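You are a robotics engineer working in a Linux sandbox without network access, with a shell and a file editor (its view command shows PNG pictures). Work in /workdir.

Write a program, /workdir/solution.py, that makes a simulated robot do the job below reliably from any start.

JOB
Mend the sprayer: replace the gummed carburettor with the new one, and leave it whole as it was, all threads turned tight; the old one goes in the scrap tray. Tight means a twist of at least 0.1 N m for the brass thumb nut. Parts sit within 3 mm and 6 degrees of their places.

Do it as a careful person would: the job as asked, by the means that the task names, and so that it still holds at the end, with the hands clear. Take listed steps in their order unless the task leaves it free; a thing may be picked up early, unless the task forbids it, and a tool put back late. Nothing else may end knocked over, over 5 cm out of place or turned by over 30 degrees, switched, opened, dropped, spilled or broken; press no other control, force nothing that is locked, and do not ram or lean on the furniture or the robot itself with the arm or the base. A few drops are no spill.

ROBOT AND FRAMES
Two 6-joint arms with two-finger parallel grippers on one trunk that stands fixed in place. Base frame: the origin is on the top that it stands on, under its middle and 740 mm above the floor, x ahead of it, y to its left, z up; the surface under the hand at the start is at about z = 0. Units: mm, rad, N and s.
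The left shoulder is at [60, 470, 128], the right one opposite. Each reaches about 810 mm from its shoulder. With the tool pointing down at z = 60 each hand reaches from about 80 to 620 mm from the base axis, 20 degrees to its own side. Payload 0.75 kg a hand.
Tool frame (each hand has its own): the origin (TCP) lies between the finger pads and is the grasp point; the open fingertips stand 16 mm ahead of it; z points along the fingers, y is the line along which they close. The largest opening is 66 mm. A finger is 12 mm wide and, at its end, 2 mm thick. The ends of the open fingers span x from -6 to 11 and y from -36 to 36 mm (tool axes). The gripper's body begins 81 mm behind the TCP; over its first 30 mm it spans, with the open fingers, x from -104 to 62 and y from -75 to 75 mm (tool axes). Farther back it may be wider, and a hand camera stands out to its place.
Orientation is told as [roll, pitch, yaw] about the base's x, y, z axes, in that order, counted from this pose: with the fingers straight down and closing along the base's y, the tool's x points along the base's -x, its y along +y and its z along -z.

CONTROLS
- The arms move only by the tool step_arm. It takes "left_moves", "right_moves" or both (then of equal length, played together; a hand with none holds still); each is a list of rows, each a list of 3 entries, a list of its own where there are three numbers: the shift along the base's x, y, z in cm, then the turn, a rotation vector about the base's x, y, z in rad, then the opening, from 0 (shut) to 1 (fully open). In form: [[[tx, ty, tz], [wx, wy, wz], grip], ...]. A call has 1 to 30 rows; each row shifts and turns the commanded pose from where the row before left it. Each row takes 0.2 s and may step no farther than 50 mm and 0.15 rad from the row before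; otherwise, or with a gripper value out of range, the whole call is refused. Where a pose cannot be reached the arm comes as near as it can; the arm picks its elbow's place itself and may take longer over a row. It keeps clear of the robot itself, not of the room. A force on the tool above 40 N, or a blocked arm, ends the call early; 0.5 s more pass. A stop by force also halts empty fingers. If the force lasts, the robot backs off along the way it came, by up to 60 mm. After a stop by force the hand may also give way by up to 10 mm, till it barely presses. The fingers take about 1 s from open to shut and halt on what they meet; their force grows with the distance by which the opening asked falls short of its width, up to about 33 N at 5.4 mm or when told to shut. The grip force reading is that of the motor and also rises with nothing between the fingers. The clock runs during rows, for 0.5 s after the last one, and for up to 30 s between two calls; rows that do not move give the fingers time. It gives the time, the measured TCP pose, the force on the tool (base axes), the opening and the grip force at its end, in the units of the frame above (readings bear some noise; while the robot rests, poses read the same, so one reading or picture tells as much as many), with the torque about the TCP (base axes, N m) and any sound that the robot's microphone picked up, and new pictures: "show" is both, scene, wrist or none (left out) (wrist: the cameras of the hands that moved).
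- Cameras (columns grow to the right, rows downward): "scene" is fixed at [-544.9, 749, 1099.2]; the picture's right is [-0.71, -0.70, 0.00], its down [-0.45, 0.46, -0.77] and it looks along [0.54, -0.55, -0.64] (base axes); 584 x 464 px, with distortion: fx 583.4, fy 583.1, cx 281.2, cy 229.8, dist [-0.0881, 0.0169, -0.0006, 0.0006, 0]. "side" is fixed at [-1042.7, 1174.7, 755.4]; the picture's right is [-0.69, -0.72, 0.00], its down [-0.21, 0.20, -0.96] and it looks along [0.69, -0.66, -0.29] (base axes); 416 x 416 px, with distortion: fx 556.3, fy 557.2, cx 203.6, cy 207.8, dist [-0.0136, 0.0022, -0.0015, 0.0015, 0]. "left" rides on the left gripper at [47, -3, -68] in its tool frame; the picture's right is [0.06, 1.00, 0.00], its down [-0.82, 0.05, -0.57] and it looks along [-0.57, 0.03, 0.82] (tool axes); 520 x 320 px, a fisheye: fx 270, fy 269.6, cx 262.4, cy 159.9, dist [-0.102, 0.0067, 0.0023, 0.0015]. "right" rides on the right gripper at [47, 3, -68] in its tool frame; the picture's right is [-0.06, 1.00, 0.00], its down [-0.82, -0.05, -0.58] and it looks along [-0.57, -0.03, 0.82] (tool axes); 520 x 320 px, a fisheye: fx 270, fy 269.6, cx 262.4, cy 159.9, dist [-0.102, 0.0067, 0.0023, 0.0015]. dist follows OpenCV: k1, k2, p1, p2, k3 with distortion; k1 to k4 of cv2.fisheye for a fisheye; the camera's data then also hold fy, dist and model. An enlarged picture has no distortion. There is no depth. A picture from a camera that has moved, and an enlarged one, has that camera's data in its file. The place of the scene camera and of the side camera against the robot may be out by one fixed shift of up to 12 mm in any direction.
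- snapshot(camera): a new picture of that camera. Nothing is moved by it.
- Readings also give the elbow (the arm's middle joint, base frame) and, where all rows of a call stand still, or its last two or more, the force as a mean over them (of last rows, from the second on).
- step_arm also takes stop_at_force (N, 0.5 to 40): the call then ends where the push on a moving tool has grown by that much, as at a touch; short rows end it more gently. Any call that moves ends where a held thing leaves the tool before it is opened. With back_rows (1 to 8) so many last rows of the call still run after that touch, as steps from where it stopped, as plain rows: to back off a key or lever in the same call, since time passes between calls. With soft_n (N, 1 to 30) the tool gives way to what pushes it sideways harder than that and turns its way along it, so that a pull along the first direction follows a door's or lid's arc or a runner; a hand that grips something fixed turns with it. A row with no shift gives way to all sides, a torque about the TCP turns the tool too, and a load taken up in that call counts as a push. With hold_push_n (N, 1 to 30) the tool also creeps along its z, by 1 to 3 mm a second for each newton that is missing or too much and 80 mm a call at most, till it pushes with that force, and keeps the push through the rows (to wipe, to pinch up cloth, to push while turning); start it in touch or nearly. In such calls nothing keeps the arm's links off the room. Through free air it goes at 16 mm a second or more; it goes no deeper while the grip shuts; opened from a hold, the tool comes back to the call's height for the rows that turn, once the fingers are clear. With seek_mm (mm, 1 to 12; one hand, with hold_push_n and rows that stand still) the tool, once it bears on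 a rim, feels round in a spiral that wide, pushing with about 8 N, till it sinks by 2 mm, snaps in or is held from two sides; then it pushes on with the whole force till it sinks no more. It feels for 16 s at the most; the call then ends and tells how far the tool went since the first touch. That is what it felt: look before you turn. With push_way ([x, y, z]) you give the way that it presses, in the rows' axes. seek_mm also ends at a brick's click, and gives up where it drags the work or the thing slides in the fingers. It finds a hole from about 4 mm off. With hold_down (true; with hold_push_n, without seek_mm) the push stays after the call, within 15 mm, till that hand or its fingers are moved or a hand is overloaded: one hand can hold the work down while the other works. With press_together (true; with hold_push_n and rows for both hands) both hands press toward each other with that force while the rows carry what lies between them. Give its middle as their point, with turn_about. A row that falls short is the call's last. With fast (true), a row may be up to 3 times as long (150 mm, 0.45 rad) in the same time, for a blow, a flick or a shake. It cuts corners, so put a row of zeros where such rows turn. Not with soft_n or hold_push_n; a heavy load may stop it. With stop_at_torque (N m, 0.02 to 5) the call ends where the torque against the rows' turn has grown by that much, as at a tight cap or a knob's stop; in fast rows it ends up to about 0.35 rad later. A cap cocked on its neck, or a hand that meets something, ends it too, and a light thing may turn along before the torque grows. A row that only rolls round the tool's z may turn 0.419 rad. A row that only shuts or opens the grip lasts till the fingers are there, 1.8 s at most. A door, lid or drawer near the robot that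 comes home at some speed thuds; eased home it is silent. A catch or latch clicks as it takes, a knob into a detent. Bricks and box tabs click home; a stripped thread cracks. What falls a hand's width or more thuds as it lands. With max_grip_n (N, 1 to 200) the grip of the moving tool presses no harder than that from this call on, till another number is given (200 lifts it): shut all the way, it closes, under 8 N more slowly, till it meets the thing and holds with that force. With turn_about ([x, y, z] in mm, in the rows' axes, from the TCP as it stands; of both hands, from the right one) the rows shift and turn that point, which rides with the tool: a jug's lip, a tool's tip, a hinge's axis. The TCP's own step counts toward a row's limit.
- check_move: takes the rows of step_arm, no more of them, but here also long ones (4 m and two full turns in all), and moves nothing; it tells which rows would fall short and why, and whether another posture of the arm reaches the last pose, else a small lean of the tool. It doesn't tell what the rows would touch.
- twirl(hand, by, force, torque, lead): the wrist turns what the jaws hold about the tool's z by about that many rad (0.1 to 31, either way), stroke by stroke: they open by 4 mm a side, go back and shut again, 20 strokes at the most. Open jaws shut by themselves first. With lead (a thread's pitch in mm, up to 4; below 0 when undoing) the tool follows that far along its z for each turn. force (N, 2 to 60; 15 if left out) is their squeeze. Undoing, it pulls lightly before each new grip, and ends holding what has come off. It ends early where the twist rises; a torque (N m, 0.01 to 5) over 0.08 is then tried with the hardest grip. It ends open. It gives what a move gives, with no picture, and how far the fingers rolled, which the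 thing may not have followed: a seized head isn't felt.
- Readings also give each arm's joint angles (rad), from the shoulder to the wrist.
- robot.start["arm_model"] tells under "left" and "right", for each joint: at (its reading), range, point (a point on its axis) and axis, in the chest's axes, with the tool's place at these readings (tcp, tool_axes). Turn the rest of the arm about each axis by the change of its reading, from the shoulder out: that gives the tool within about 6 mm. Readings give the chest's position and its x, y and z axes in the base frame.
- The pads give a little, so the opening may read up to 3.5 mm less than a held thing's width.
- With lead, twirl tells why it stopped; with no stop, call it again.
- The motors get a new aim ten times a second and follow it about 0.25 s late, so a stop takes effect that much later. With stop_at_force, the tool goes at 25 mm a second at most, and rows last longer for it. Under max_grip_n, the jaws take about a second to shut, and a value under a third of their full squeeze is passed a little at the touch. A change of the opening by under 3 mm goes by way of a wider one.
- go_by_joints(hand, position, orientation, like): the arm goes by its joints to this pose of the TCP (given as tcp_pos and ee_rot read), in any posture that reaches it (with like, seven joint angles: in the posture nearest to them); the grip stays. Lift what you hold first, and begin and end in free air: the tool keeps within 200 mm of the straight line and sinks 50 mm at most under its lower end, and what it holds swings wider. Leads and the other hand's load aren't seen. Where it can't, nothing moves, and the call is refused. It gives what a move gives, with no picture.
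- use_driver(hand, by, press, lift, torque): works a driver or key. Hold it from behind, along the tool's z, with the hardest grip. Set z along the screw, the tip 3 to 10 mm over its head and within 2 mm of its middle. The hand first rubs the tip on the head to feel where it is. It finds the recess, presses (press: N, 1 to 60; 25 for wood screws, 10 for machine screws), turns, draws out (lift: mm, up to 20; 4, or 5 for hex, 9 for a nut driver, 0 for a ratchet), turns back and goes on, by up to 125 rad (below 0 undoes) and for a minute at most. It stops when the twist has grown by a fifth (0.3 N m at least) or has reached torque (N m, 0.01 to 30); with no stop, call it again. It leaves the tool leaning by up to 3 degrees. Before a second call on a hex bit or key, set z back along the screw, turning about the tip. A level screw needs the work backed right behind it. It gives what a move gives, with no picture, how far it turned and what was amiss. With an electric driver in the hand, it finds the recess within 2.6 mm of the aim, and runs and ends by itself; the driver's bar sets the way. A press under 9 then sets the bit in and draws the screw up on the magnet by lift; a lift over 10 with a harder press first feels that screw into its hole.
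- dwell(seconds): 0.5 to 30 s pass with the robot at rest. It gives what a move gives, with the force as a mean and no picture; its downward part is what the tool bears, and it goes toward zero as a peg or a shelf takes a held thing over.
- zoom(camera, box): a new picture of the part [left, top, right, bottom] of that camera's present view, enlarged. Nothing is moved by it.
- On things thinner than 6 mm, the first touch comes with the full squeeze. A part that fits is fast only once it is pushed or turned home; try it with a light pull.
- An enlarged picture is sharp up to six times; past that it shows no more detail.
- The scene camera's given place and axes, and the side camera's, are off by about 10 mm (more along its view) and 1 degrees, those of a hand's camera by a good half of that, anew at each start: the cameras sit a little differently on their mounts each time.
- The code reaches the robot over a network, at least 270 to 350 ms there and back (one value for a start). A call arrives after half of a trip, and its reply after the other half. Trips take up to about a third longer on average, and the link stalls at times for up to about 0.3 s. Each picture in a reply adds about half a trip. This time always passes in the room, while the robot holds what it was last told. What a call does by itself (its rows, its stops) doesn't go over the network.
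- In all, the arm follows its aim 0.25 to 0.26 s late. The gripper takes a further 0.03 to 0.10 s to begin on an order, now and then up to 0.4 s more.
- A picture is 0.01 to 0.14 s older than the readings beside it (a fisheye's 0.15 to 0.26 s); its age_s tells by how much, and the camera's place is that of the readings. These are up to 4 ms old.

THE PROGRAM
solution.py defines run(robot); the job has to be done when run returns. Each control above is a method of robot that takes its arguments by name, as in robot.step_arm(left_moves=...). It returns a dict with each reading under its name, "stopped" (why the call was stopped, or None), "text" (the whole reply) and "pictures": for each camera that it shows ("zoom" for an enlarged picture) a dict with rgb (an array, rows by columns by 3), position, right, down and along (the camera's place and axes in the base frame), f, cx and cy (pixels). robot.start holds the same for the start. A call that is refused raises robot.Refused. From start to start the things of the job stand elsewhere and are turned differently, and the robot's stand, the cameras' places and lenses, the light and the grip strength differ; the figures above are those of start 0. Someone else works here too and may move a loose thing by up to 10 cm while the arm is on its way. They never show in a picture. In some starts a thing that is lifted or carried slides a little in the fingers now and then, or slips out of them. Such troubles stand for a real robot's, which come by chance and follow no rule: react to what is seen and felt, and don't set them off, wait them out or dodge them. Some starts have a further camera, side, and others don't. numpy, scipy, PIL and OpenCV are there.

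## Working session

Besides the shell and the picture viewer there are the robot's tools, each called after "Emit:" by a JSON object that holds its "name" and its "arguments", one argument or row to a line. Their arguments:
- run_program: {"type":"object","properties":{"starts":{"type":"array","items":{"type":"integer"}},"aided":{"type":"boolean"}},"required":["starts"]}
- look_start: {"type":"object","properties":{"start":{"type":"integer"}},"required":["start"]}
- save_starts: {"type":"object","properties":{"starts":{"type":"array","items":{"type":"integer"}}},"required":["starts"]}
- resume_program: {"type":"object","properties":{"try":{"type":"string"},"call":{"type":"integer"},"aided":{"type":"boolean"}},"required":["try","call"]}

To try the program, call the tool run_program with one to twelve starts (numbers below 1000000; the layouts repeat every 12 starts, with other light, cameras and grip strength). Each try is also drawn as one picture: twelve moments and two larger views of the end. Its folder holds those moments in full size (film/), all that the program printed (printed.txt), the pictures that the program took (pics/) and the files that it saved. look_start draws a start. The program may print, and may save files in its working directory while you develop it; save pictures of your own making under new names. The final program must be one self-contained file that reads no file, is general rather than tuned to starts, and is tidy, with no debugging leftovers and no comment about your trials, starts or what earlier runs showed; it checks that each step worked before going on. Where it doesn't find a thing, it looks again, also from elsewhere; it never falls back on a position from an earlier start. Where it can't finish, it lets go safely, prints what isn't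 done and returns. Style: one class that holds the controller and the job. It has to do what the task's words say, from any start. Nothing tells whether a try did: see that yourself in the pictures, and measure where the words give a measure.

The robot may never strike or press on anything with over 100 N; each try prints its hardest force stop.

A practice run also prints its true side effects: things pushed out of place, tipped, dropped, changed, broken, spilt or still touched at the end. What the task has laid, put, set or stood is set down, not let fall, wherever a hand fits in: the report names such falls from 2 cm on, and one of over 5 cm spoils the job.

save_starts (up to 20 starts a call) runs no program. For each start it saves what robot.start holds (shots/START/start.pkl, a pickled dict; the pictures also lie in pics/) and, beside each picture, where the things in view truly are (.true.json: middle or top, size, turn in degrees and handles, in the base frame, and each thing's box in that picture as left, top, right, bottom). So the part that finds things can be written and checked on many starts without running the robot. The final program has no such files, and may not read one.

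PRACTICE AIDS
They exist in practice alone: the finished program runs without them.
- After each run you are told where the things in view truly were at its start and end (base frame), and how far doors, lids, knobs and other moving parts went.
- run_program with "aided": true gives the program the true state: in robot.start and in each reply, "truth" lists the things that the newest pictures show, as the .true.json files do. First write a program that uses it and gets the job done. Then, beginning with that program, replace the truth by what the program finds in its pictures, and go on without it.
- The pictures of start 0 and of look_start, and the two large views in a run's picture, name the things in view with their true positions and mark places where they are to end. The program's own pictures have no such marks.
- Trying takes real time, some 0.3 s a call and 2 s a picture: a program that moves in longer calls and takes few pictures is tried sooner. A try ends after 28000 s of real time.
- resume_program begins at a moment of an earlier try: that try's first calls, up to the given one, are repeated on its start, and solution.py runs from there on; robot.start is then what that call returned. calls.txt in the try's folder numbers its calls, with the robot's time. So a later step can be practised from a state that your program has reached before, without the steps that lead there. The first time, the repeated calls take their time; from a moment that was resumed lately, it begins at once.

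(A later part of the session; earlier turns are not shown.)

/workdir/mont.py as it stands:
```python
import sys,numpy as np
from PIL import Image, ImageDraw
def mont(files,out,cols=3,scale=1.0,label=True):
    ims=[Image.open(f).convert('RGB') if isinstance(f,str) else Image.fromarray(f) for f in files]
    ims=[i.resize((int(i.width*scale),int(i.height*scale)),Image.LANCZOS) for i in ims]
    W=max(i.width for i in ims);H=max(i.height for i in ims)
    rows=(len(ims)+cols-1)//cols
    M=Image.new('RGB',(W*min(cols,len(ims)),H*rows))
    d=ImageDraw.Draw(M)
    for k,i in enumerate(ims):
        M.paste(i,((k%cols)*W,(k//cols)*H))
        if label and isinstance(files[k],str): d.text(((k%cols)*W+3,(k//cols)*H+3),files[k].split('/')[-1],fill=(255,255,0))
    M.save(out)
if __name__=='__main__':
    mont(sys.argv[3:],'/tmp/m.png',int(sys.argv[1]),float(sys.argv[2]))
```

```bash
cd /workdir; f(){ cut -c1-150 | tr -s ' ' | sed 's/t=[0-9]* //'; }; awk '/RECOVER/{p=1} /== put the gummed/{p=0} p' runs/024_start101/trace.txt | f | grep -v "aim\|recover\|RECOVER"; ls runs/024_start101/fits | sed -n 17,30p | tr '\n' ' '; cd runs; python3 ../mont.py 3 0.5 024_start101/fits/01[789]* 024_start101/fits/02[012]* 023_start106/fits/03[345]*
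```

```text
133 r follow n=16 [ 15.4 -253.7 130.4] [ 2. -2.4 -30.4] F [ 1.2 -5.4 -2. ] Mz -0.01 o 55.1 g 27.5 
 fit 19 check_hold 0.80 doubt 1.6 [-0. 0.4 -0.1] [ 1. 0. -0.3]
 held [ 1.5 -0.8 19.4] [ -2.2 -0.4 -179.8]
135 r set_down.go n=4 [ 8.8 -245.4 67.2] [ 3.2 -0.2 -30.1] F [0.1 0.1 4.1] Mz 0.08 o 55.1 g 27.1 
137 r lower n=8 [ 6.7 -250.4 26.6] [ 2. -0. -29.4] F [0.1 0.3 4.3] Mz -0.02 o 55.1 g 27.3 
138 r lower n=17 [ 6.9 -250.6 25.9] [ 2. -0. -29.6] F [-1.2 -1.6 -0.1] Mz -0.02 o 55.1 g 27.0 row 4 (right hand): the force on the tool 
139 r lower n=16 [ 6.9 -250.6 25.8] [ 2. -0. -29.7] F [ 1.4 -2.3 -0.2] Mz 0.02 o 55.1 g 26.9 row 4 (right hand): the force on the tool c
142 r follow n=16 [ 403.8 -368.1 123.7] [ 2.5 0.2 -119.4] F [-8.4 -2.2 -2.3] Mz -0.01 o 55.1 g 27.4 
 fit 20 check_hold 0.76 doubt 0.1 [-0.1 0.2 -0.2] [-0.1 0.5 0.2]
 held [ 1.4 -0.9 19.7] [ -2.1 0. 179.9]
144 r set_down.go n=4 [ 416.4 -368.2 64.8] [ 2.5 0.2 -120.1] F [1.6 0.9 4.1] Mz 0.01 o 55.1 g 27.6 
146 r lower n=8 [ 414. -370.9 27.5] [ 2.2 0.1 -120.5] F [0.2 0.7 7.1] Mz -0.01 o 55.1 g 27.3 
147 r lower n=17 [ 414.1 -370.8 27.3] [ 2.2 0.2 -120.4] F [1.3 1.1 0. ] Mz 0.06 o 55.1 g 26.7 row 4 (right hand): the force on the tool c
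148 r lower n=17 [ 413.9 -370.9 27.3] [ 2.1 0.2 -120.1] F [-1.7 0.2 -0.8] Mz 0.05 o 55.1 g 26.9 row 5 (right hand): the force on the too
151 r follow n=8 [ 342. -283.4 125.9] [ 2. 1.6 -60.3] F [10. 4.5 -0.2] Mz 0.03 o 55.1 g 27.2 
 fit 21 check_hold 0.77 doubt 0.2 [-0.1 0. 0.1] [ 0.3 -0.2 -0. ]
 held [ 1.3 -1. 19.6] [ -2.5 -0.1 180. ]
153 r set_down.go n=4 [ 337.2 -279.5 69.3] [ 3.4 0.2 -59.6] F [ 0.5 -0.6 4.3] Mz -0.01 o 54.4 g 25.7 
155 r lower n=8 [ 339.3 -280. 28.6] [ 2.7 -0.3 -60.1] F [0.5 0.9 6.5] Mz -0.05 o 54.4 g 25.2 
156 r lower n=18 [ 341.5 -278.6 28. ] [ 3.5 -0.3 -60.1] F [1.9 1.4 0.8] Mz 0.07 o 54.4 g 25.0 row 5 (right hand): the force on the tool chan
157 r lower n=18 [ 342.2 -278.4 28.1] [ 3.7 -0.2 -60.1] F [ 1. 0.2 -1.3] Mz 0.03 o 54.4 g 24.4 row 6 (right hand): the force on the tool c
160 r follow n=24 [ -32.8 -304.9 131.1] [ 4.1 3.6 119.8] F [-2.5 6.4 1.5] Mz 0.0 o 54.4 g 25.4 
 fit 22 check_hold 0.90 doubt 0.1 [-0. -0.1 0.2] [-0.1 0.1 0.1]
 held [ 1.3 -0.9 19.4] [ -2.3 -0.1 179.9]
162 r set_down.go n=4 [ -37.6 -309.2 64.1] [ 2.4 -0.9 119.9] F [ 0.7 -0.1 3.8] Mz -0.02 o 54.4 g 24.9 
164 r lower n=8 [ -37.9 -308.3 27. ] [ 2.3 -0.2 120. ] F [0.5 1.2 4.7] Mz 0.08 o 54.4 g 25.5 
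165 r lower n=17 [ -38. -308.9 17.5] [ 2.3 -0.2 119.9] F [-0.4 2.4 0. ] Mz -0.03 o 54.4 g 25.3 row 10 (right hand): the force on the tool
166 r release n=1 [ -39.7 -309.9 17.7] [ 2.4 -0.2 119.9] F [-5.2 3. -0.5] Mz 0.01 o 65.5 g 0.1 
167 r set_down.rise n=5 [ -37. -311. 116.6] [ 2.2 2.8 120.2] F [-1.7 0.9 -5.6] Mz 0.0 o 66.0 g 0.1 
313 r follow n=20 [-109. -205.7 315.5] [ -0.5 -1.1 -26.1] F [ 4.6 -6.9 -6.5] Mz -0.04 o 66.0 g 0.0 
315 r look_around n=3 [-110.3 -204.2 316. ] [-0.7 0.4 33.1] F [-2.4 2.3 3.8] Mz -0.03 o 66.0 g 0.1 
317 r look_around n=3 [-111. -204.4 316. ] [ 0.7 1. 92.8] F [-0.2 0.5 -0.2] Mz -0.02 o 66.0 g 0.1 
319 r look_around n=3 [-109.4 -205.9 315.1] [ 2. 0.6 152.1] F [ 3.5 -6.5 -5.3] Mz -0.01 o 66.0 g 0.1 
321 r look_around n=3 [-108.5 -204.9 315.2] [ 2.3 -0.9 -148.4] F [ 3.6 -6.6 -4.9] Mz 0.04 o 66.0 g 0.1 
323 r look_around n=3 [-108.5 -204.8 315.4] [ 1.1 -1.9 -88.8] F [ 4. -5. -4.6] Mz 0.01 o 66.0 g 0.1 
 search 6 other 0.43 [ -46.9 -308.2 0. 120. ] 0.5s
325 r follow n=20 [ -49.7 -306.4 122.4] [ -0.4 1.9 121. ] F [-5. 4.7 2.1] Mz 0.04 o 66.0 g 0.0 
 search 1 other 0.30 [ -39.4 -315.7 0. 120. ] 0.3s
 fit 42 measure 0.56 doubt 0.2 [-1. 0. -0.2] [-0. -0.1 0.4]
327 r pick_up.go n=4 [ -42.4 -312.1 68.7] [ -0.2 -0.8 120. ] F [-1. -0.2 4.9] Mz 0.06 o 66.0 g 0.1 
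 fit 43 measure 0.41 doubt 0.2 [0.4 2. 0. ] [ 0. -0. -0.]
329 r pick_up.rise n=3 [ -39.6 -314.4 124. ] [ -0.3 3.7 120. ] F [-0.9 0.9 -5.1] Mz -0.04 o 66.0 g 0.1 
330 r follow n=1 [ -42.3 -310.5 124. ] [ -0.1 0.9 120.1] F [-3.9 5.9 2. ] Mz 0.02 o 66.0 g 0.0 
 search 1 other 0.30 [ -42.4 -312.2 0. 130. ] 0.3s
 fit 44 measure 0.56 doubt 3.4 [ 4.3 -3.1 -0.4] [-0. -0. -9.1]
332 r pick_up.go n=4 [ -42. -314.4 69. ] [ 0.1 -0.9 121.1] F [0. 0. 4.] Mz 0.06 o 66.0 g 0.0 
 fit 45 measure 0.35 doubt 1.5 [ 1.9 5.2 -0.1] [ 0. -0.1 -0.6]
334 r pick_up.rise n=3 [ -42.4 -318.4 123.1] [ -0.1 3.4 121. ] F [-0.3 0.2 -5.3] Mz -0.02 o 66.0 g 0.0 
335 r follow n=1 [ -45.7 -312.6 123.1] [ -0.1 1.3 121.3] F [-4.2 5.9 2.6] Mz -0.06 o 66.0 g 0.0 
 search 1 other 0.31 [ -42.1 -309.8 0. 120. ] 0.3s
 fit 46 measure 0.55 doubt 0.2 [ 1.1 -0.3 -0.3] [ 0. -0. 0.3]
337 r follow n=20 [-106.1 -206.1 313. ] [ -0.3 -1.7 -26.5] F [ 4.6 -6.1 -6. ] Mz 0.01 o 66.0 g 0.0 
339 r look_around n=3 [-106.8 -205. 313.4] [-1.4 -0.2 32.7] F [-1.5 1.9 3.5] Mz -0.06 o 66.0 g 0.0 
341 r look_around n=3 [-107.5 -205.4 313.2] [-0.1 1.5 92.3] F [ 1.1 -2.9 -4.4] Mz -0.02 o 66.0 g 0.1 
343 r look_around n=3 [-106.7 -206.1 313.6] [ 1.9 1.5 152. ] F [ 2.9 -5.7 -4.9] Mz -0.04 o 66.0 g 0.1 
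345 r look_around n=3 [-105.5 -205.9 313.8] [ 2.9 -0.3 -149. ] F [ 3.2 -5.7 -6.3] Mz -0.01 o 66.0 g 0.0 
347 r look_around n=3 [-105.5 -205.8 314. ] [ 1.8 -2.3 -89.1] F [ 3. -4.8 -4.9] Mz -0.04 o 66.0 g 0.1 
 search 6 other 0.43 [ -47.1 -307.3 0. 120. ] 0.4s
349 r follow n=20 [ -48.6 -306.2 121.9] [ -0.3 2. 120.4] F [-3.6 6.6 1.6] Mz -0.01 o 66.0 g 0.0 
 search 1 other 0.30 [ -39.6 -314.8 0. 120. ] 0.3s
 fit 47 measure 0.56 doubt 0.2 [ 0.2 -0. -0.3] [-0. -0. 0.4]
351 r pick_up.go n=4 [ -43.3 -311.9 68.5] [ -0.2 -0.7 120.5] F [-0.9 -0.3 5.1] Mz 0.05 o 66.0 g 0.0 
 fit 48 measure 0.39 doubt 0.2 [-0.6 1.6 0.1] [ 0. -0. -0.1]
353 r pick_up.rise n=3 [ -39.6 -314.9 121.7] [ -0.4 2.5 120.6] F [-1.2 0.4 -5.7] Mz 0.0 o 66.0 g 0.2 
354 r follow n=1 [ -39.8 -312.9 123.9] [ -0.3 2. 120.3] F [ 1.7 -5.8 -2. ] Mz -0.01 o 66.0 g 0.2 
 search 1 other 0.33 [ -44.5 -309.8 0. 120. ] 0.2s
 fit 49 measure 0.61 doubt 0.8 [ 2.2 -1.9 -0.4] [-0. 0.2 0.7]
356 r pick_up.go n=4 [ -48.3 -305.6 69.9] [ 0.2 -0.9 120.6] F [0. 0.3 5.2] Mz 0.04 o 66.0 g 0.0 
 fit 50 measure 0.41 doubt 3.2 [ 5.7 5.1 -0.3] [ 0. -0.1 -0.4]
358 r pick_up.rise n=3 [ -47.3 -309.2 122.9] [ 0.2 1.4 120.5] F [-1.1 1.3 -6.7] Mz 0.04 o 66.0 g 0.2 
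359 r follow n=1 [ -48.2 -307.2 124.9] [ 0.2 -0.1 120.4] F [-2.5 6.7 2.3] Mz -0.06 o 66.0 g 0.0 
 search 1 other 0.29 [ -40.1 -315. 0. 120. ] 0.3s
361 r follow n=19 [-112.7 -213.3 312.1] [ -0.4 -1.8 -24.8] F [ 3.6 -6.5 -5.7] Mz 0.0 o 66.0 g 0.0 
363 r look_around n=3 [-113.3 -211. 312.7] [-1.4 0.1 34.3] F [-1.1 1.5 1.1] Mz 0.0 o 66.0 g 0.0 
365 r look_around n=3 [-112.7 -211.2 312.8] [-0. 1.8 94.2] F [ 1.8 -3.2 -2.9] Mz -0.02 o 66.0 g 0.0 
367 r look_around n=3 [-112.3 -211.7 313.8] [ 2.1 1.1 153.6] F [ 4.8 -6.2 -5.8] Mz 0.04 o 66.0 g 0.0 
369 r look_around n=3 [-111.7 -211.2 313.2] [ 2.8 -0.5 -146.9] F [ 4.7 -7.1 -7.1] Mz 0.03 o 66.0 g 0.1 
371 r look_around n=3 [-111.8 -211. 313.2] [ 1.6 -2.4 -87.6] F [ 1.6 -1.2 0.2] Mz 0.04 o 66.0 g 0.1 
 search 6 other 0.43 [ -47.6 -307.5 0. 120. ] 0.5s
373 r follow n=20 [ -48.8 -305.8 122. ] [ -0.5 1.8 120.4] F [-3.2 6.5 1.9] Mz -0.07 o 66.0 g 0.0 
 search 1 other 0.31 [ -40.1 -315. 0. 120. ] 0.3s
 fit 51 measure 0.60 doubt 0.1 [-0.4 0.8 -0.2] [ 0. -0.1 0.4]
375 r pick_up.go n=4 [ -41.8 -312.1 70.3] [ 0.1 -0.5 120.7] F [-0.8 -0.6 4.1] Mz 0.02 o 66.0 g 0.1 
 fit 52 measure 0.40 doubt 0.2 [-0.3 1.7 -0.1] [ 0. -0. -0.1]
377 r pick_up.rise n=3 [ -39.8 -315.1 122.2] [ 0. 3.8 120.8] F [-1.4 1.8 -6.5] Mz -0.06 o 66.0 g 0.0 
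378 r follow n=1 [ -43.1 -309.6 124.6] [ -0. 1.1 120.3] F [-3.6 6.6 1.8] Mz -0.02 o 66.0 g 0.2 
 search 1 other 0.31 [ -42.2 -314.2 0. 130. ] 0.3s
 fit 53 measure 0.53 doubt 1.9 [ 0.1 1.7 -0.2] [ 0. -0. -8.9]
380 r follow n=19 [-110.5 -209.7 312.4] [ -0.7 -2.1 -25.7] F [ 4.4 -6.7 -7.2] Mz -0.03 o 66.0 g 0.0 
382 r look_around n=3 [-111.4 -208.9 312.7] [-1.7 -0.1 33.6] F [-1. 1.5 3.6] Mz 0.0 o 66.0 g 0.0 
384 r look_around n=3 [-111.3 -207.7 312.3] [-0.1 1.6 93. ] F [-3.7 3.8 4.1] Mz -0.03 o 66.0 g 0.1 
386 r look_around n=3 [-110.3 -209.6 312.5] [ 2. 1.5 152.5] F [ 3.9 -5.9 -7.1] Mz 0.03 o 66.0 g 0.0 
388 r look_around n=3 [-109.6 -209.4 311.7] [ 3.1 -0.5 -147.9] F [ 5. -7. -7.2] Mz 0.0 o 66.0 g 0.1 
390 r look_around n=3 [-110. -209.2 311.9] [ 1.9 -2.5 -88.7] F [ 1. -0.7 0.8] Mz -0.01 o 66.0 g 0.1 
 search 6 other 0.44 [ -47.2 -309.2 0. 120. ] 0.4s
392 r follow n=20 [ -49.2 -307. 122.8] [ -0.6 1.9 120.7] F [-3.6 6.7 1.7] Mz -0.02 o 66.0 g 0.2 
 search 1 other 0.31 [ -39.7 -314.2 0. 120. ] 0.2s
 fit 54 measure 0.59 doubt 0.1 [-0.1 -0.6 -0.2] [-0. -0. 0.6]
394 r pick_up.go n=4 [ -43. -311.1 68.3] [ -0.1 -0.9 120.8] F [0.3 0.5 5.7] Mz 0.03 o 66.0 g 0.1 
 fit 55 measure 0.38 doubt 0.2 [-0.6 2.1 0. ] [ 0. -0. -0.3]
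396 r pick_up.rise n=3 [ -40.1 -314.7 123.7] [ -0.2 3.7 120.9] F [-1.3 1.1 -5.6] Mz -0.02 o 66.0 g 0.1 
397 r follow n=1 [ -42.9 -308.5 124.7] [ -0.1 1.1 120.6] F [-4.7 7.4 2.8] Mz -0.03 o 66.0 g 0.1 
 search 1 other 0.30 [ -42.8 -311.8 0. 130. ] 0.3s
 fit 56 measure 0.58 doubt 2.9 [ 4. 0.9 -0.2] [-0. -0. -9.5]
399 r pick_up.go n=4 [ -40.7 -310.8 68.6] [ -0.1 -0.9 120.4] F [-0.6 0.2 5. ] Mz 0.07 o 66.0 g 0.1 
 fit 57 measure 0.40 doubt 0.2 [-0.3 1.9 0. ] [ 0. -0. -0.1]
401 r pick_up.rise n=3 [ -40. -314.5 124.2] [ -0.2 3.2 120.4] F [-0.1 2. -5.6] Mz -0.03 o 66.0 g 0.2 
405 r follow n=1 [ -42.3 -309.7 124.8] [ -0. 1.4 120.6] F [-4.3 6.9 1.9] Mz 0.0 o 66.0 g 0.1 
 search 1 other 0.32 [ -44.5 -309.2 0. 120. ] 0.3s
 fit 58 measure 0.60 doubt 0.4 [ 1.6 1.9 -0.2] [ 0. -0. 0.4]
407 r pick_up.go n=4 [ -43. -307.1 67.9] [ 0.1 -0.9 120.3] F [-0.5 0.8 5.1] Mz 0.01 o 66.0 g 0.0 
 fit 59 measure 0.38 doubt 2.8 [ 6.8 1.7 -0.3] [ 0. -0.1 -0.1]
409 r pick_up.rise n=3 [ -42. -310.6 122.4] [ -0. 2.4 120.4] F [-1.4 1.6 -6.4] Mz -0.06 o 66.0 g 0.1 
410 r follow n=1 [ -45.5 -304.8 125. ] [ 0.1 -0.2 120.5] F [-4.6 5.8 1.9] Mz -0.03 o 66.0 g 0.1 
 search 1 other 0.29 [ -39.6 -314.6 0. 120. ] 0.2s
412 r follow n=20 [-105.7 -208.8 311.6] [ -0.4 -1.8 -26.6] F [ 3.5 -7.4 -7.6] Mz -0.02 o 66.0 g 0.1 
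414 r look_around n=3 [-106.2 -207.2 312.3] [-1.3 0.1 32.8] F [ 0.7 -1.7 -0.7] Mz 0.01 o 66.0 g 0.0 
416 r look_around n=3 [-106.6 -207.9 312.6] [-0. 1.5 92. ] F [ 2.8 -5.4 -5.4] Mz 0.01 o 66.0 g 0.1 
418 r look_around n=3 [-106.2 -207.9 312.9] [ 2. 1.4 151.9] F [ 1.9 -3.1 -0.7] Mz 0.02 o 66.0 g 0.0 
420 r look_around n=3 [-105.5 -206.7 312.9] [ 2.7 -0.4 -148.9] F [ 4.3 -7. -6.5] Mz 0.0 o 66.0 g 0.0 
422 r look_around n=3 [-106.4 -207.1 313.2] [ 1.6 -2.1 -89.2] F [-2. 2.6 4.9] Mz 0.0 o 66.0 g 0.0 
 search 6 other 0.43 [ -47.1 -307.1 0. 120. ] 0.5s
424 r follow n=20 [ -49.2 -305.2 121.8] [ -0.5 1.6 120.4] F [-4.2 6.9 1.6] Mz -0.05 o 66.0 g 0.0 
 search 1 other 0.30 [ -39.6 -314.6 0. 120. ] 0.2s
 fit 60 measure 0.61 doubt 0.1 [-0.9 -0.1 -0.2] [-0. -0. 0.2]
426 r pick_up.go n=4 [ -42.5 -311. 68.4] [ -0.3 -0.8 120.4] F [-0.1 0.2 4.9] Mz 0.02 o 66.0 g 0.1 
 fit 61 measure 0.41 doubt 0.2 [-0.1 1.8 -0.1] [ 0. -0. 0.1]
428 r pick_up.rise n=3 [ -40.1 -315. 122.7] [ -0.2 2.3 120.4] F [-1.3 0.8 -6.4] Mz -0.01 o 66.0 g 0.0 
429 r follow n=1 [ -40.2 -310.9 123.7] [ -0.1 1.5 120. ] F [ 0.8 -3.3 -1.8] Mz 0.0 o 66.0 g 0.0 
 search 1 other 0.33 [ -42.7 -308.8 0. 120. ] 0.3s
 fit 62 measure 0.63 doubt 0.5 [ 0.9 0.3 -0.4] [0. 0.2 0.2]
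431 r pick_up.go n=4 [ -44.9 -303.1 70.2] [ 0.1 -0.9 120.1] F [1.1 0.9 4.2] Mz 0.06 o 66.0 g 0.0 
 fit 63 measure 0.36 doubt 2.5 [ 6.3 1.2 -0.3] [ 0. -0.1 0.1]
433 r pick_up.rise n=3 [ -43.4 -306.3 122.4] [ -0. 1.3 120.2] F [-1.1 2.1 -6.2] Mz 0.01 o 66.0 g 0.0 
434 r follow n=1 [ -44.9 -304.7 124.4] [ 0.2 -0.4 120.1] F [-3.5 6.5 2.2] Mz 0.03 o 66.0 g 0.0 
 search 1 other 0.29 [ -39.5 -314.3 0. 120. ] 0.3s
436 r follow n=19 [-107.4 -209.3 313.3] [ -0.2 -1.9 -25.9] F [ 4.6 -6.9 -7.9] Mz 0.0 o 66.0 g 0.1 
438 r look_around n=3 [-107.9 -208.3 313.7] [-1.4 -0.1 33. ] F [ 0.5 -1.5 -2. ] Mz -0.01 o 66.0 g 0.2 
440 r look_around n=3 [-108.2 -208.3 314. ] [-0.2 1.4 92.6] F [ 3.6 -7.1 -7.7] Mz 0.01 o 66.0 g 0.0 
442 r look_around n=3 [-107.7 -208.3 313.2] [ 2. 1.3 152.3] F [ 2.9 -7.4 -8.2] Mz 0.01 o 66.0 g 0.1 
444 r look_around n=3 [-107.1 -208. 312.4] [ 2.8 -0.5 -148.5] F [ 4.2 -6. -6. ] Mz 0.04 o 66.0 g 0.0 
446 r look_around n=3 [-107.5 -208. 312.6] [ 1.6 -2.3 -89. ] F [ 1.8 -0.6 0.2] Mz 0.01 o 66.0 g 0.1 
 search 6 other 0.44 [ -47. -306.8 0. 120. ] 0.4s
448 r follow n=20 [ -49. -305.2 123.7] [ -0.6 2.1 120.4] F [-3. 7. 2.3] Mz -0.04 o 66.0 g 0.1 
 search 1 other 0.31 [ -39.5 -314.3 0. 120. ] 0.5s
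 fit 64 measure 0.60 doubt 0.1 [-0.9 -0.2 -0.2] [-0. -0. 0.4]
450 r pick_up.go n=4 [ -40.8 -311.4 68.9] [ 0.1 -0.6 120.8] F [-1.2 -0.3 4.7] Mz 0.0 o 66.0 g 0.1 
 fit 65 measure 0.39 doubt 1.1 [ 2.2 2. -0.5] [ 0. -0.1 0. ]
452 r pick_up.rise n=3 [ -38.5 -314.2 123.2] [ 0.1 3.3 120.9] F [-1.1 1.1 -5.9] Mz 0.0 o 66.0 g 0.0 
453 r follow n=1 [ -42.8 -308.3 124.2] [ 0.1 1.1 120.3] F [-1.8 4.1 2. ] Mz -0.01 o 66.0 g 0.1 
 search 1 other 0.30 [ -42.7 -311.1 0. 130. ] 0.3s
 fit 66 measure 0.57 doubt 2.0 [-0.7 1.3 -0.1] [-0. -0. -9.4]
455 r pick_up.go n=4 [ -44.8 -307. 68.1] [ -0.1 -0.9 120.3] F [0.1 0.9 4. ] Mz 0.06 o 66.0 g 0.0 
 fit 67 measure 0.40 doubt 2.4 [ 6.3 1.3 -0.3] [ 0. -0.1 -0.3]
457 r pick_up.rise n=3 [ -43.5 -310.2 123.3] [ -0.3 2.6 120.3] F [-0.2 2.7 -6.2] Mz 0.0 o 66.0 g 0.0 
458 r follow n=1 [ -45.6 -305. 124.7] [ -0.1 -0.5 120.8] F [-4.9 6.8 2.2] Mz -0.04 o 66.0 g 0.0 
 search 1 other 0.29 [ -39.7 -314.6 0. 120. ] 0.3s
460 r follow n=20 [-106.8 -207.8 313. ] [ -0.2 -1.3 -26.5] F [ 5. -6.7 -7.5] Mz -0.04 o 66.0 g 0.0 
462 r look_around n=3 [-107.1 -207.4 312.9] [-1.3 -0.1 32.8] F [ 2.5 -5. -6. ] Mz -0.02 o 66.0 g 0.2 
464 r look_around n=3 [-107.9 -206.9 313. ] [ 0.2 1.1 92.1] F [ 0.5 -2.3 -1.8] Mz -0.02 o 66.0 g 0.0 
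466 r look_around n=3 [-106.5 -208. 312.7] [ 1.9 1.3 151.7] F [ 4.1 -7.6 -7.8] Mz -0.01 o 66.0 g 0.1 
468 r look_around n=3 [-106.4 -206.7 312.5] [ 2.4 -0.6 -148.9] F [ 5.4 -7.1 -6.9] Mz 0.05 o 66.0 g 0.1 
470 r look_around n=3 [-105.8 -206.3 312.4] [ 1.5 -2.2 -89.2] F [ 1.7 -1.4 -0.4] Mz -0.01 o 66.0 g 0.0 
 search 6 other 0.44 [ -47.2 -307.1 0. 120. ] 0.4s
472 r follow n=20 [ -49.5 -306.4 122.1] [ -0.5 2.1 120.8] F [-4.6 6.3 2.7] Mz 0.02 o 66.0 g 0.1 
 search 1 other 0.31 [ -39.7 -314.6 0. 120. ] 0.4s
 fit 68 measure 0.61 doubt 0.1 [-1. -0.2 -0.1] [-0. -0. 0.3]
474 r pick_up.go n=4 [ -42.2 -311.6 68.9] [ -0.3 -0.6 119.9] F [-1.8 -0.7 4.1] Mz 0.05 o 66.0 g 0.0 
 fit 69 measure 0.34 doubt 0.2 [-0.2 2.1 -0. ] [ 0. -0. 0.1]
476 r pick_up.rise n=3 [ -40.9 -314.5 123.2] [ -0.2 3.4 120. ] F [-2. 0.9 -7. ] Mz -0.04 o 66.0 g 0.1 
477 r follow n=1 [ -43.7 -308.6 125.1] [ -0.1 1.3 120.1] F [-4.2 4.8 1.3] Mz -0.06 o 66.0 g 0.1 
 search 1 other 0.31 [ -42.8 -311.3 0. 130. ] 0.3s
 fit 70 measure 0.57 doubt 2.1 [ 1.6 1.1 -0.2] [ 0. -0. -9.3]
479 r pick_up.go n=4 [ -41.5 -308.4 68.1] [ -0.1 -0.8 121. ] F [-0.1 -0.1 4.6] Mz 0.02 o 66.0 g 0.1 
 fit 71 measure 0.37 doubt 1.4 [ 4.2 1.7 -0.3] [ 0. -0.1 -0.3]
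481 r pick_up.rise n=3 [ -39.1 -312.9 124.1] [ -0. 2.3 120.7] F [-0.9 0.2 -6.2] Mz 0.03 o 66.0 g 0.0 
485 r follow n=1 [ -42.5 -308.4 124.1] [ 0.1 1.2 120.7] F [-0.7 2.5 3.8] Mz 0.02 o 66.0 g 0.0 
< truncated lines 178-212 >
...ure 0.60 doubt 0.1 [ 0.8 0.3 -0.1] [-0. -0. 0.4]
521 r pick_up.go n=4 [ -41. -311.8 67.7] [ -0.1 -0.4 120.3] F [0.6 0. 4.3] Mz 0.08 o 66.0 g 0.1 
 fit 81 measure 0.36 doubt 0.2 [-0.4 1.7 -0.1] [ 0. -0. -0.1]
523 r pick_up.rise n=3 [ -40.1 -315.3 123.2] [ -0.2 3.9 120.7] F [-1.3 1. -5.7] Mz 0.0 o 66.0 g 0.0 
524 r follow n=1 [ -42. -309.3 123.9] [ -0.1 0.8 120.3] F [-4. 5.7 3. ] Mz -0.04 o 66.0 g 0.0 
 search 1 other 0.31 [ -42.2 -311.4 0. 130. ] 0.3s
 fit 82 measure 0.55 doubt 2.0 [ 1.1 0.7 -0.3] [ 0. -0. -9.1]
526 r follow n=20 [-108.3 -209.2 312.4] [ -0.2 -1.4 -26. ] F [ 4.4 -7.3 -6.6] Mz 0.04 o 66.0 g 0.0 
528 r look_around n=3 [-109.8 -207.4 313.1] [-0.8 -0.1 33.2] F [-2.6 4.4 4.5] Mz -0.02 o 66.0 g 0.0 
530 r look_around n=3 [-109.4 -207.4 313. ] [ 0.3 1.2 92.6] F [-0.2 -0.9 -2.9] Mz -0.03 o 66.0 g 0.1 
532 r look_around n=3 [-108.7 -208.8 312.5] [ 2. 1.2 152.4] F [ 3.8 -7.4 -6.4] Mz -0.04 o 66.0 g 0.0 
534 r look_around n=3 [-108.6 -208. 312.6] [ 2.7 -0.6 -148.5] F [ 5.4 -5.7 -7.9] Mz 0.06 o 66.0 g 0.0 
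536 r look_around n=3 [-108.2 -207.8 312.6] [ 1.8 -2.2 -88.9] F [-0.7 -0.3 -0.4] Mz 0.01 o 66.0 g 0.0 
 search 6 other 0.44 [ -47.2 -306.4 0. 120. ] 0.5s
538 r follow n=20 [ -50.2 -305.7 122.6] [ -0.7 1.8 120.2] F [-3. 6.3 1.6] Mz -0.02 o 66.0 g 0.0 
 search 1 other 0.31 [ -39.7 -313.9 0. 120. ] 0.3s
 fit 83 measure 0.62 doubt 0.1 [-0.7 -0.4 -0.2] [-0. -0. 0.3]
540 r pick_up.go n=4 [ -42. -311.5 69.4] [ -0.1 -0.7 120.7] F [-1.1 -0.6 4.7] Mz -0.01 o 66.0 g 0.0 
 fit 84 measure 0.37 doubt 1.1 [ 2.2 1.5 -0.5] [ 0. -0.1 0. ]
542 r pick_up.rise n=3 [ -38.7 -313.5 122.9] [ -0.2 3.8 120.5] F [-0.4 0.9 -4.6] Mz 0.02 o 66.0 g 0.2 
543 r follow n=1 [ -43. -308.2 124.5] [ -0. 1. 120.4] F [-3.6 6.5 1.8] Mz 0.03 o 66.0 g 0.0 
 search 1 other 0.30 [ -42.9 -311. 0. 130. ] 0.3s
 fit 85 measure 0.58 doubt 2.1 [-0.8 1.4 -0.2] [-0. -0. -9.6]
545 r pick_up.go n=4 [ -44.3 -307.3 69. ] [ 0.1 -0.7 120.5] F [1.2 0.9 4.1] Mz 0.02 o 66.0 g 0.2 
 fit 86 measure 0.41 doubt 2.9 [ 6.5 1.3 -0.4] [ 0. -0.1 0.1]
547 r pick_up.rise n=3 [ -43. -311.5 122.9] [ -0. 2.2 120.5] F [-0.7 2.1 -5.8] Mz -0.01 o 66.0 g 0.1 
548 r follow n=1 [ -45.6 -305.4 124.2] [ -0. 0.1 120.6] F [-2.7 2.7 1.6] Mz -0.06 o 66.0 g 0.1 
 search 1 other 0.30 [ -39.9 -314.4 0. 120. ] 0.3s
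553 r follow n=19 [-110.2 -206.4 317. ] [ -0.5 -1.8 -26.1] F [ 4.1 -6.3 -6.5] Mz -0.03 o 66.0 g 0.2 
555 r look_around n=3 [-110. -203.6 317.4] [-1.4 -0.1 32.7] F [-0.1 1.3 1.6] Mz -0.01 o 66.0 g 0.0 
557 r look_around n=3 [-110.6 -204.2 317.4] [-0. 1.6 92.7] F [ 1.2 -2.3 -2.5] Mz -0.01 o 66.0 g 0.0 
559 r look_around n=3 [-109.8 -206.3 316.8] [ 2.2 1.2 151.9] F [ 4. -6.6 -6.5] Mz 0.0 o 66.0 g 0.0 
561 r look_around n=3 [-108.8 -205.6 317.5] [ 2.8 -0.8 -148.7] F [ 4.9 -6.9 -7.3] Mz 0.04 o 66.0 g 0.1 
563 r look_around n=3 [-109.4 -205.2 317.6] [ 1.7 -2.3 -88.8] F [ 0.6 -1.1 0.5] Mz 0.03 o 66.0 g 0.1 
 search 6 other 0.43 [ -47.4 -306.9 0. 120. ] 0.4s
565 r follow n=20 [ -47.7 -304.5 120.6] [ -0.5 1.7 120.3] F [-2.5 6. 1.9] Mz 0.01 o 66.0 g 0.0 
 search 1 other 0.31 [ -39.9 -314.4 0. 120. ] 0.2s
 fit 87 measure 0.61 doubt 0.1 [-1. 0.2 -0.1] [-0. -0. 0.4]
567 r pick_up.go n=4 [ -41.8 -310.2 70.3] [ -0.3 -0.7 120.6] F [-1.1 -0.9 4.1] Mz 0.06 o 66.0 g 0.0 
 fit 88 measure 0.36 doubt 0.2 [-0.5 1.6 -0.1] [-0. -0. -0.1]
569 r pick_up.rise n=3 [ -39.6 -313.8 122.7] [ -0.2 2.6 120.2] F [-0.2 1.8 -5.2] Mz 0.01 o 66.0 g 0.0 
570 r follow n=1 [ -42.5 -309.8 123.9] [ -0. 1.1 120.7] F [-1.3 2.4 0.5] Mz 0.0 o 66.0 g 0.1 
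 search 1 other 0.32 [ -45.2 -308.4 0. 120. ] 0.2s
 fit 89 measure 0.67 doubt 0.5 [ 2. 2.2 -0.2] [ 0. -0. 0.5]
572 r pick_up.go n=4 [ -45.6 -305.6 70.1] [ 0.1 -0.9 120.7] F [-1.1 -0.5 5.1] Mz 0.07 o 66.0 g 0.0 
 fit 90 measure 0.42 doubt 2.7 [ 6.3 0.8 -0.4] [ 0. -0.1 -0.2]
574 r pick_up.rise n=3 [ -43.4 -309.1 122.7] [ 0. 1.2 120.5] F [-1.8 0.6 -6.7] Mz 0.04 o 66.0 g 0.0 
575 r follow n=1 [ -45.1 -305.2 123.8] [ -0. -0.1 120.6] F [-0.8 1.5 1.1] Mz -0.01 o 66.0 g 0.1 
 search 1 other 0.30 [ -39.8 -314. 0. 120. ] 0.3s
577 r follow n=20 [-106.9 -206.4 313.3] [ -0.5 -2.1 -26.6] F [ 3.8 -6.9 -7.8] Mz -0.02 o 66.0 g 0.1 
579 r look_around n=3 [-107.8 -203.9 313.6] [-1.3 -0.1 32.7] F [-3.4 4.8 3.8] Mz -0.01 o 66.0 g 0.0 
581 r look_around n=3 [-107.4 -204. 313.6] [-0. 1.5 92. ] F [-2.8 2.8 0.5] Mz -0.05 o 66.0 g 0.0 
583 r look_around n=3 [-105.8 -206.2 313.8] [ 2. 1.3 151.7] F [ 3.9 -7.2 -7.7] Mz -0.01 o 66.0 g 0.1 
585 r look_around n=3 [-105.2 -204.9 313.7] [ 3. -0.7 -148.7] F [ 4.4 -7.2 -7.7] Mz 0.02 o 66.0 g 0.0 
587 r look_around n=3 [-105.6 -205.2 314.1] [ 1.9 -2.3 -89.4] F [ 0.6 -0.3 -0.4] Mz 0.03 o 66.0 g 0.1 
 search 6 other 0.43 [ -47.3 -306.5 0. 120. ] 0.5s
589 r follow n=20 [ -48.8 -305.1 122.8] [ -0.8 1.9 120.6] F [-3.1 5.3 2.4] Mz -0.01 o 66.0 g 0.0 
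 search 1 other 0.31 [ -39.8 -314. 0. 120. ] 0.3s
 fit 91 measure 0.62 doubt 0.1 [-0.9 -0.2 -0.1] [-0. -0. 0.3]
591 r pick_up.go n=4 [ -42.7 -312. 68.7] [ -0.1 -0.5 120.5] F [-1.7 -0.2 4. ] Mz -0.01 o 66.0 g 0.0 
 fit 92 measure 0.39 doubt 0.9 [ 2.3 1.5 -0.4] [ 0. -0.1 0.1]
593 r pick_up.rise n=3 [ -40.9 -314.8 122.9] [ -0.2 2.5 120.5] F [-1. 0.8 -5.9] Mz -0.01 o 66.0 g 0.0 
594 r follow n=1 [ -42.7 -310.2 123.2] [ -0. 1.2 120.3] F [-2.6 0.6 -0.9] Mz 0.04 o 66.0 g 0.1 
 search 1 other 0.32 [ -42.9 -308.3 0. 120. ] 0.3s
 fit 93 measure 0.68 doubt 0.2 [ 1. -0.1 -0.3] [0. 0. 0.2]
596 r pick_up.go n=4 [ -45. -303.3 69.8] [ 0.1 -0.9 120.2] F [0.2 0.1 4. ] Mz 0.06 o 66.0 g 0.0 
 fit 94 measure 0.40 doubt 2.6 [ 5.6 1.3 -0.5] [ 0. -0.1 0.1]
598 r pick_up.rise n=3 [ -43.3 -306.4 124.3] [ -0. 1.1 120.3] F [-0.4 1.6 -5.4] Mz 0.0 o 66.0 g 0.1 
599 r follow n=1 [ -45.2 -304.4 124.2] [ 0.2 -0.2 120.3] F [-4.8 5.9 2.1] Mz 0.01 o 66.0 g 0.0 
 search 1 other 0.29 [ -40. -314.2 0. 120. ] 0.3s
601 r follow n=19 [-104.6 -209.8 311.1] [ -0.6 -1.7 -26.2] F [ 2.3 -6.7 -7.1] Mz -0.01 o 66.0 g 0.1 
603 r look_around n=3 [-105.8 -209.1 311.4] [-1.4 -0.1 32.3] F [ 0. 0.4 -1.2] Mz -0.03 o 66.0 g 0.1 
605 r look_around n=3 [-106.1 -208.7 311.6] [-0. 1.5 92.2] F [ 3.5 -5.9 -6.6] Mz 0.01 o 66.0 g 0.1 
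607 r look_around n=3 [-105.9 -209.2 311.9] [ 1.9 1. 151.7] F [ 3. -6.8 -7.6] Mz -0.01 o 66.0 g 0.1 
609 r look_around n=3 [-105.4 -208.2 311.9] [ 2.5 -0.8 -149.1] F [ 3.9 -6.2 -6.6] Mz 0.0 o 66.0 g 0.0 
611 r look_around n=3 [-106.1 -208.3 312.3] [ 1.4 -2.3 -89.5] F [ 3.3 -4.4 -5.1] Mz -0.02 o 66.0 g 0.1 
 search 6 other 0.44 [ -47.5 -306.7 0. 120. ] 0.5s
613 r follow n=20 [ -49.5 -306.9 121.9] [ -0.3 1.9 120.9] F [-5.7 5.9 1.7] Mz 0.08 o 66.0 g 0.1 
 search 1 other 0.31 [ -40. -314.2 0. 120. ] 0.3s
 fit 95 measure 0.60 doubt 0.1 [-1. 0. -0.1] [-0. -0. 0.3]
615 r pick_up.go n=4 [ -42.2 -309.7 70.2] [ -0.1 -0.7 120.4] F [-1.2 -0.1 4.4] Mz 0.01 o 66.0 g 0.0 
 fit 96 measure 0.40 doubt 0.2 [-0.4 1.7 -0.1] [ 0. -0. 0.1]
617 r pick_up.rise n=3 [ -39.5 -312.1 121.6] [ -0.3 2.5 120.2] F [-1.3 0.7 -5.6] Mz 0.02 o 66.0 g 0.0 
618 r follow n=1 [ -41.7 -309.5 123. ] [ -0.1 1.4 120.2] F [-1.9 3.7 -1.1] Mz 0.01 o 66.0 g 0.0 
 search 1 other 0.32 [ -45.5 -308.3 0. 120. ] 0.3s
 fit 97 measure 0.64 doubt 0.4 [ 2.3 -1.4 -0.2] [-0. -0. 0.6]
620 r pick_up.go n=4 [ -48.5 -307.2 71.2] [ 0. -1.2 120.6] F [0.4 0.7 5.2] Mz 0.06 o 66.0 g 0.0 
 fit 98 measure 0.38 doubt 3.6 [ 6.3 4.5 -0.4] [ 0. -0.1 -0.3]
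622 r pick_up.rise n=3 [ -46.8 -310.8 123.6] [ -0. 0.8 120.6] F [-0.3 1.2 -5.8] Mz -0.02 o 66.0 g 0.1 
623 r follow n=1 [ -47.8 -306.6 124. ] [ 0.1 -0.3 120.7] F [-1. 0.2 2.7] Mz 0.01 o 66.0 g 0.1 
 search 1 other 0.29 [ -40.5 -313.4 0. 120. ] 0.3s
625 r follow n=19 [-112.5 -210.5 311.1] [ -0.2 -1.4 -25.3] F [ 4. -7.4 -7. ] Mz -0.03 o 66.0 g 0.0 
627 r look_around n=3 [-114.1 -210. 311.6] [-1. -0.1 33.8] F [ 3.2 -3.1 -4.2] Mz -0.03 o 66.0 g 0.1 
629 r look_around n=3 [-114.5 -209.6 312.4] [ 0.1 1. 93.4] F [-0.5 -0.5 -0.3] Mz -0.04 o 66.0 g 0.1 
631 r look_around n=3 [-113.7 -210.3 311.6] [ 1.7 0.8 153.1] F [ 3. -4.7 -4.5] Mz -0.02 o 66.0 g 0.1 
633 r look_around n=3 [-112.4 -209.2 311.3] [ 2.5 -0.7 -147.6] F [ 3.9 -6.2 -7.5] Mz 0.03 o 66.0 g 0.1 
635 r look_around n=3 [-112.8 -209.2 311.8] [ 1.3 -2. -87.9] F [ 2. -2.2 -0.2] Mz 0.05 o 66.0 g 0.0 
 search 6 other 0.45 [ -48. -305.9 0. 120. ] 0.4s
637 r follow n=20 [ -50.4 -305. 123.5] [ -0.4 1.8 120.6] F [-4.2 3.8 2.7] Mz 0.07 o 66.0 g 0.1 
 search 1 other 0.31 [ -40.5 -313.4 0. 120. ] 0.3s
 fit 99 measure 0.61 doubt 0.1 [-0.1 0.1 -0.2] [-0. -0. 0.5]
639 r pick_up.go n=4 [ -42.3 -311. 67.4] [ -0.2 -0.7 120.6] F [-0.9 0.2 4. ] Mz 0.04 o 66.0 g 0.1 
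 fit 100 measure 0.36 doubt 0.5 [ 2.3 1.7 -0.1] [ 0. -0.1 -0.1]
641 r pick_up.rise n=3 [ -39.8 -315.1 123.6] [ -0. 2.4 120.3] F [ 0.9 0.9 -4.9] Mz 0.02 o 66.0 g 0.1 
645 r follow n=1 [ -43.5 -309.1 125.7] [ -0. 1.1 120.3] F [-1.4 1. 3.7] Mz -0.05 o 66.0 g 0.1 
 search 1 other 0.31 [ -45.5 -308.3 0. 120. ] 0.3s
 fit 101 measure 0.59 doubt 0.5 [ 2.1 2.1 -0.1] [ 0. -0. 0.5]
647 r pick_up.go n=4 [ -43.1 -305.2 65.1] [ 0. -0. 120.7] F [-0.9 -0.2 5.1] Mz 0.0 o 66.0 g 0.0 
 fit 102 measure 0.36 doubt 2.8 [ 6.6 1.8 -0.3] [ 0. -0.1 -0.1]
649 r pick_up.rise n=3 [ -41.9 -307.9 121.8] [ -0. 2. 120.8] F [-0.3 1.6 -5.5] Mz 0.04 o 66.0 g 0.0 
650 r follow n=1 [ -45. -304.1 124.8] [ -0. -0. 120.2] F [-2.4 6.8 1.5] Mz 0.01 o 66.0 g 0.1 
 search 1 other 0.30 [ -40.1 -314. 0. 120. ] 0.2s
652 r follow n=19 [-108.3 -208.4 312.1] [ -0.4 -1.8 -25.9] F [ 4.2 -7.4 -7.7] Mz 0.0 o 66.0 g 0.0 
654 r look_around n=3 [-109.6 -206.9 312.7] [-1.3 -0.3 33.1] F [-4.2 6.2 6.2] Mz -0.02 o 66.0 g 0.1 
656 r look_around n=3 [-109.2 -206.7 312.7] [-0.1 1.4 92.8] F [-2.9 3. 3.2] Mz -0.08 o 66.0 g 0.0 
658 r look_around n=3 [-108.1 -208.1 312.9] [ 1.9 1.1 152.2] F [ 3.1 -6.3 -6.7] Mz 0.03 o 66.0 g 0.0 
660 r look_around n=3 [-107.1 -206.7 312.9] [ 2.7 -0.7 -148.4] F [ 4.5 -7.4 -7.4] Mz 0.03 o 66.0 g 0.0 
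662 r look_around n=3 [-106.9 -206.5 312.8] [ 1.6 -2.2 -88.8] F [ 0.3 0.4 -1. ] Mz 0.04 o 66.0 g 0.0 
 search 6 other 0.44 [ -47.6 -306.5 0. 120. ] 0.4s
664 r follow n=20 [ -48.1 -305.7 122.4] [ -0.5 1.8 120.6] F [-4.8 6.5 1.4] Mz 0.04 o 66.0 g 0.1 
 search 1 other 0.31 [ -40.1 -314. 0. 120. ] 0.3s
 fit 103 measure 0.61 doubt 0.1 [-0.8 0.1 -0.1] [-0. -0. 0.5]
666 r pick_up.go n=4 [ -42.7 -310.5 69.5] [ -0.4 -0.8 120.6] F [-1.3 -0.2 4.7] Mz 0.02 o 66.0 g 0.0 
 fit 104 measure 0.36 doubt 0.8 [ 2.1 1.7 -0.3] [ 0. -0.1 -0. ]
668 r pick_up.rise n=3 [ -39.9 -314.6 122.8] [ -0.1 2.4 120.5] F [-1. -0.1 -5.8] Mz -0.02 o 66.0 g 0.1 
669 r follow n=1 [ -42.8 -309.9 123.4] [ -0.1 0.9 120.3] F [ 0.6 -0.2 1.2] Mz -0.01 o 66.0 g 0.1 
 search 1 other 0.32 [ -45.4 -308.3 0. 120. ] 0.3s
 fit 105 measure 0.68 doubt 0.5 [ 2. 1.7 -0.2] [0. 0. 0.1]
671 r pick_up.go n=4 [ -45.8 -303.3 70.6] [ -0.1 -0.8 120.3] F [-0.5 1. 4.8] Mz 0.05 o 66.0 g 0.1 
 fit 106 measure 0.38 doubt 2.6 [ 5.9 1.9 -0.4] [ 0. -0.1 0.4]
673 r pick_up.rise n=3 [ -43.4 -305.7 123.6] [ -0.1 1.2 120.3] F [-1.7 1.6 -5.7] Mz -0.03 o 66.0 g 0.0 
674 r follow n=1 [ -45. -303.7 123.9] [ 0.1 0.1 119.9] F [-3.2 6. 1.3] Mz 0.03 o 66.0 g 0.1 
 search 1 other 0.29 [ -40.5 -314.2 0. 120. ] 0.4s
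676 r follow n=19 [-108.6 -210.2 312.4] [ -0.2 -1.5 -26.1] F [ 3.1 -7. -7.6] Mz -0.02 o 66.0 g 0.1 
678 r look_around n=3 [-110. -208.7 312.5] [-1.1 -0.2 33.2] F [-3.2 3.9 3.9] Mz -0.03 o 66.0 g 0.1 
680 r look_around n=3 [-109.5 -208.5 312.5] [ 0.1 1.2 92.7] F [-0.7 -0.4 -1.2] Mz -0.01 o 66.0 g 0.1 
682 r look_around n=3 [-108.3 -210.1 312.8] [ 1.9 1.1 152.2] F [ 4. -6.3 -5.3] Mz -0.01 o 66.0 g 0.1 
684 r look_around n=3 [-107.5 -208.1 312.8] [ 2.5 -0.6 -148.3] F [ 4.3 -6.6 -7.5] Mz 0.07 o 66.0 g 0.0 
686 r look_around n=3 [-108. -208.3 312.9] [ 1.5 -2.2 -89. ] F [ 2. -3.1 -3.1] Mz 0.02 o 66.0 g 0.2 
 search 6 other 0.44 [ -48. -306.7 0. 120. ] 0.5s
688 r follow n=20 [ -48.7 -305.7 121.5] [ -0.4 1.9 121. ] F [-3.7 5.8 0.9] Mz 0.06 o 66.0 g 0.0 
 search 1 other 0.32 [ -40.5 -314.2 0. 120. ] 0.3s
 fit 107 measure 0.61 doubt 0.1 [-0.7 0.3 -0.1] [-0. -0. 0.4]
690 r pick_up.go n=4 [ -43.5 -310.7 69.8] [ -0.2 -0.6 120.3] F [-1.1 0.5 5. ] Mz 0.06 o 66.0 g 0.0 
 fit 108 measure 0.35 doubt 1.1 [ 2.1 -3.3 -0.3] [-0. -0.1 0.3]
692 r pick_up.rise n=3 [ -41.6 -314.2 123.1] [ -0.4 2.5 120.2] F [-1.3 0.8 -5.3] Mz 0.03 o 66.0 g 0.1 
693 r follow n=1 [ -41.7 -309. 123.7] [ -0.2 1.1 120.3] F [-3.7 4.4 1.4] Mz 0.05 o 66.0 g 0.0 
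 search 1 other 0.32 [ -45.6 -308.4 0. 120. ] 0.4s
 fit 109 measure 0.67 doubt 0.4 [ 2.2 -1.1 -0.1] [-0. -0.1 0.5]
695 r pick_up.go n=4 [ -47. -307. 69.5] [ 0.3 -0.8 120.2] F [0.8 0.7 5.4] Mz 0.04 o 66.0 g 0.0 
 fit 110 measure 0.37 doubt 3.6 [ 6.5 4.7 -0.3] [ 0. -0.1 -0.2]
697 r pick_up.rise n=3 [ -45.6 -310.6 123.6] [ 0.4 1.1 120.5] F [-1.1 0.8 -6.3] Mz 0.0 o 66.0 g 0.1 
698 r follow n=1 [ -47.4 -306.6 123.8] [ 0.2 -0.3 120.4] F [-0.4 2.1 2.1] Mz -0.03 o 66.0 g 0.0 
 search 1 other 0.30 [ -40.5 -313.3 0. 120. ] 0.3s
700 r follow n=19 [-111.9 -210.8 311.2] [ -0.6 -1.3 -25.1] F [ 4.2 -6.2 -7.4] Mz -0.02 o 66.0 g 0.1 
702 r look_around n=3 [-112.6 -208.8 312. ] [-1.1 0.2 34.1] F [-0.9 0.8 1.2] Mz -0.02 o 66.0 g 0.0 
704 r look_around n=3 [-112.5 -209.2 312.2] [ 0.4 1.6 93.8] F [ 1.5 -3.5 -2.6] Mz -0.03 o 66.0 g 0.1 
706 r look_around n=3 [-112.9 -209.7 312.3] [ 2.2 0.9 153.3] F [ 1.5 -5.1 -5.2] Mz -0.03 o 66.0 g 0.1 
708 r look_around n=3 [-112.3 -209.8 312.5] [ 2.4 -1.2 -147.6] F [ 5.5 -7. -6.3] Mz -0.02 o 66.0 g 0.1 
710 r look_around n=3 [-111.8 -209.2 312.5] [ 1.2 -2.4 -87.9] F [ 3.7 -5.4 -4.5] Mz 0.02 o 66.0 g 0.0 
 search 6 other 0.44 [ -48. -308.3 0. 120. ] 0.4s
712 r follow n=20 [ -49.1 -306.7 122.4] [ -0.6 1.7 120.4] F [-2.8 7.3 1.6] Mz -0.04 o 66.0 g 0.1 
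 search 1 other 0.32 [ -40.5 -313.3 0. 120. ] 0.3s
 fit 111 measure 0.61 doubt 0.0 [-0.3 0.2 -0.1] [-0. -0. 0.3]
714 r pick_up.go n=4 [ -43.6 -310.3 69.6] [ -0.1 -0.4 120.2] F [-0.3 0.1 4.8] Mz -0.05 o 66.0 g 0.1 
 fit 112 measure 0.37 doubt 0.1 [-0.4 1.5 -0.1] [ 0. -0. -0.]
716 r pick_up.rise n=3 [ -41.3 -314.4 123.3] [ -0.1 2.7 120.3] F [-0.8 1.6 -6.1] Mz 0.0 o 66.0 g 0.1 
717 r follow n=1 [ -43.3 -309.1 123.9] [ -0.1 1.2 120.4] F [-1.9 3.6 0. ] Mz -0.02 o 66.0 g 0.0 
 search 1 other 0.31 [ -42.9 -308. 0. 120. ] 0.3s
 fit 113 measure 0.60 doubt 0.1 [ 1.1 -0.3 -0.1] [-0. -0. 0.3]
719 r pick_up.go n=4 [ -43.7 -305.7 68.4] [ -0.1 -0.9 120.4] F [-0.5 0. 4.1] Mz 0.06 o 66.0 g 0.0 
 fit 114 measure 0.39 doubt 2.6 [ 6.1 1.6 -0.3] [ 0. -0.1 0.2]
721 r pick_up.rise n=3 [ -41.6 -308. 123. ] [ -0.1 2.2 120.5] F [-2.4 0.9 -6.2] Mz -0.01 o 66.0 g 0.0 
== clear the left hand calls 721 real 1073
722 l follow n=1 [298. 410.5 323.5] [ 0.2 0.6 -0.3] F [-6.6 1.5 -6.7] Mz -0.02 o 65.9 g 0.0 
== clear the right hand calls 722 real 1074
723 r follow n=22 [ 296.2 -404.5 327.3] [-0.2 -0.4 0.4] F [-4.6 -0.8 -6.8] Mz 0.03 o 66.0 g 0.0 
END real 1076
016_inspect.jpg 017_check_hold.jpg 018_check_hold.jpg 019_check_hold.jpg 020_check_hold.jpg 021_check_hold.jpg 022_check_hold.jpg 023_inspect.jpg 024_check_hold.jpg 025_check_hold.jpg 026_measure.jpg 027_measure.jpg 028_check_hold.jpg 029_check_hold.jpg 
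```

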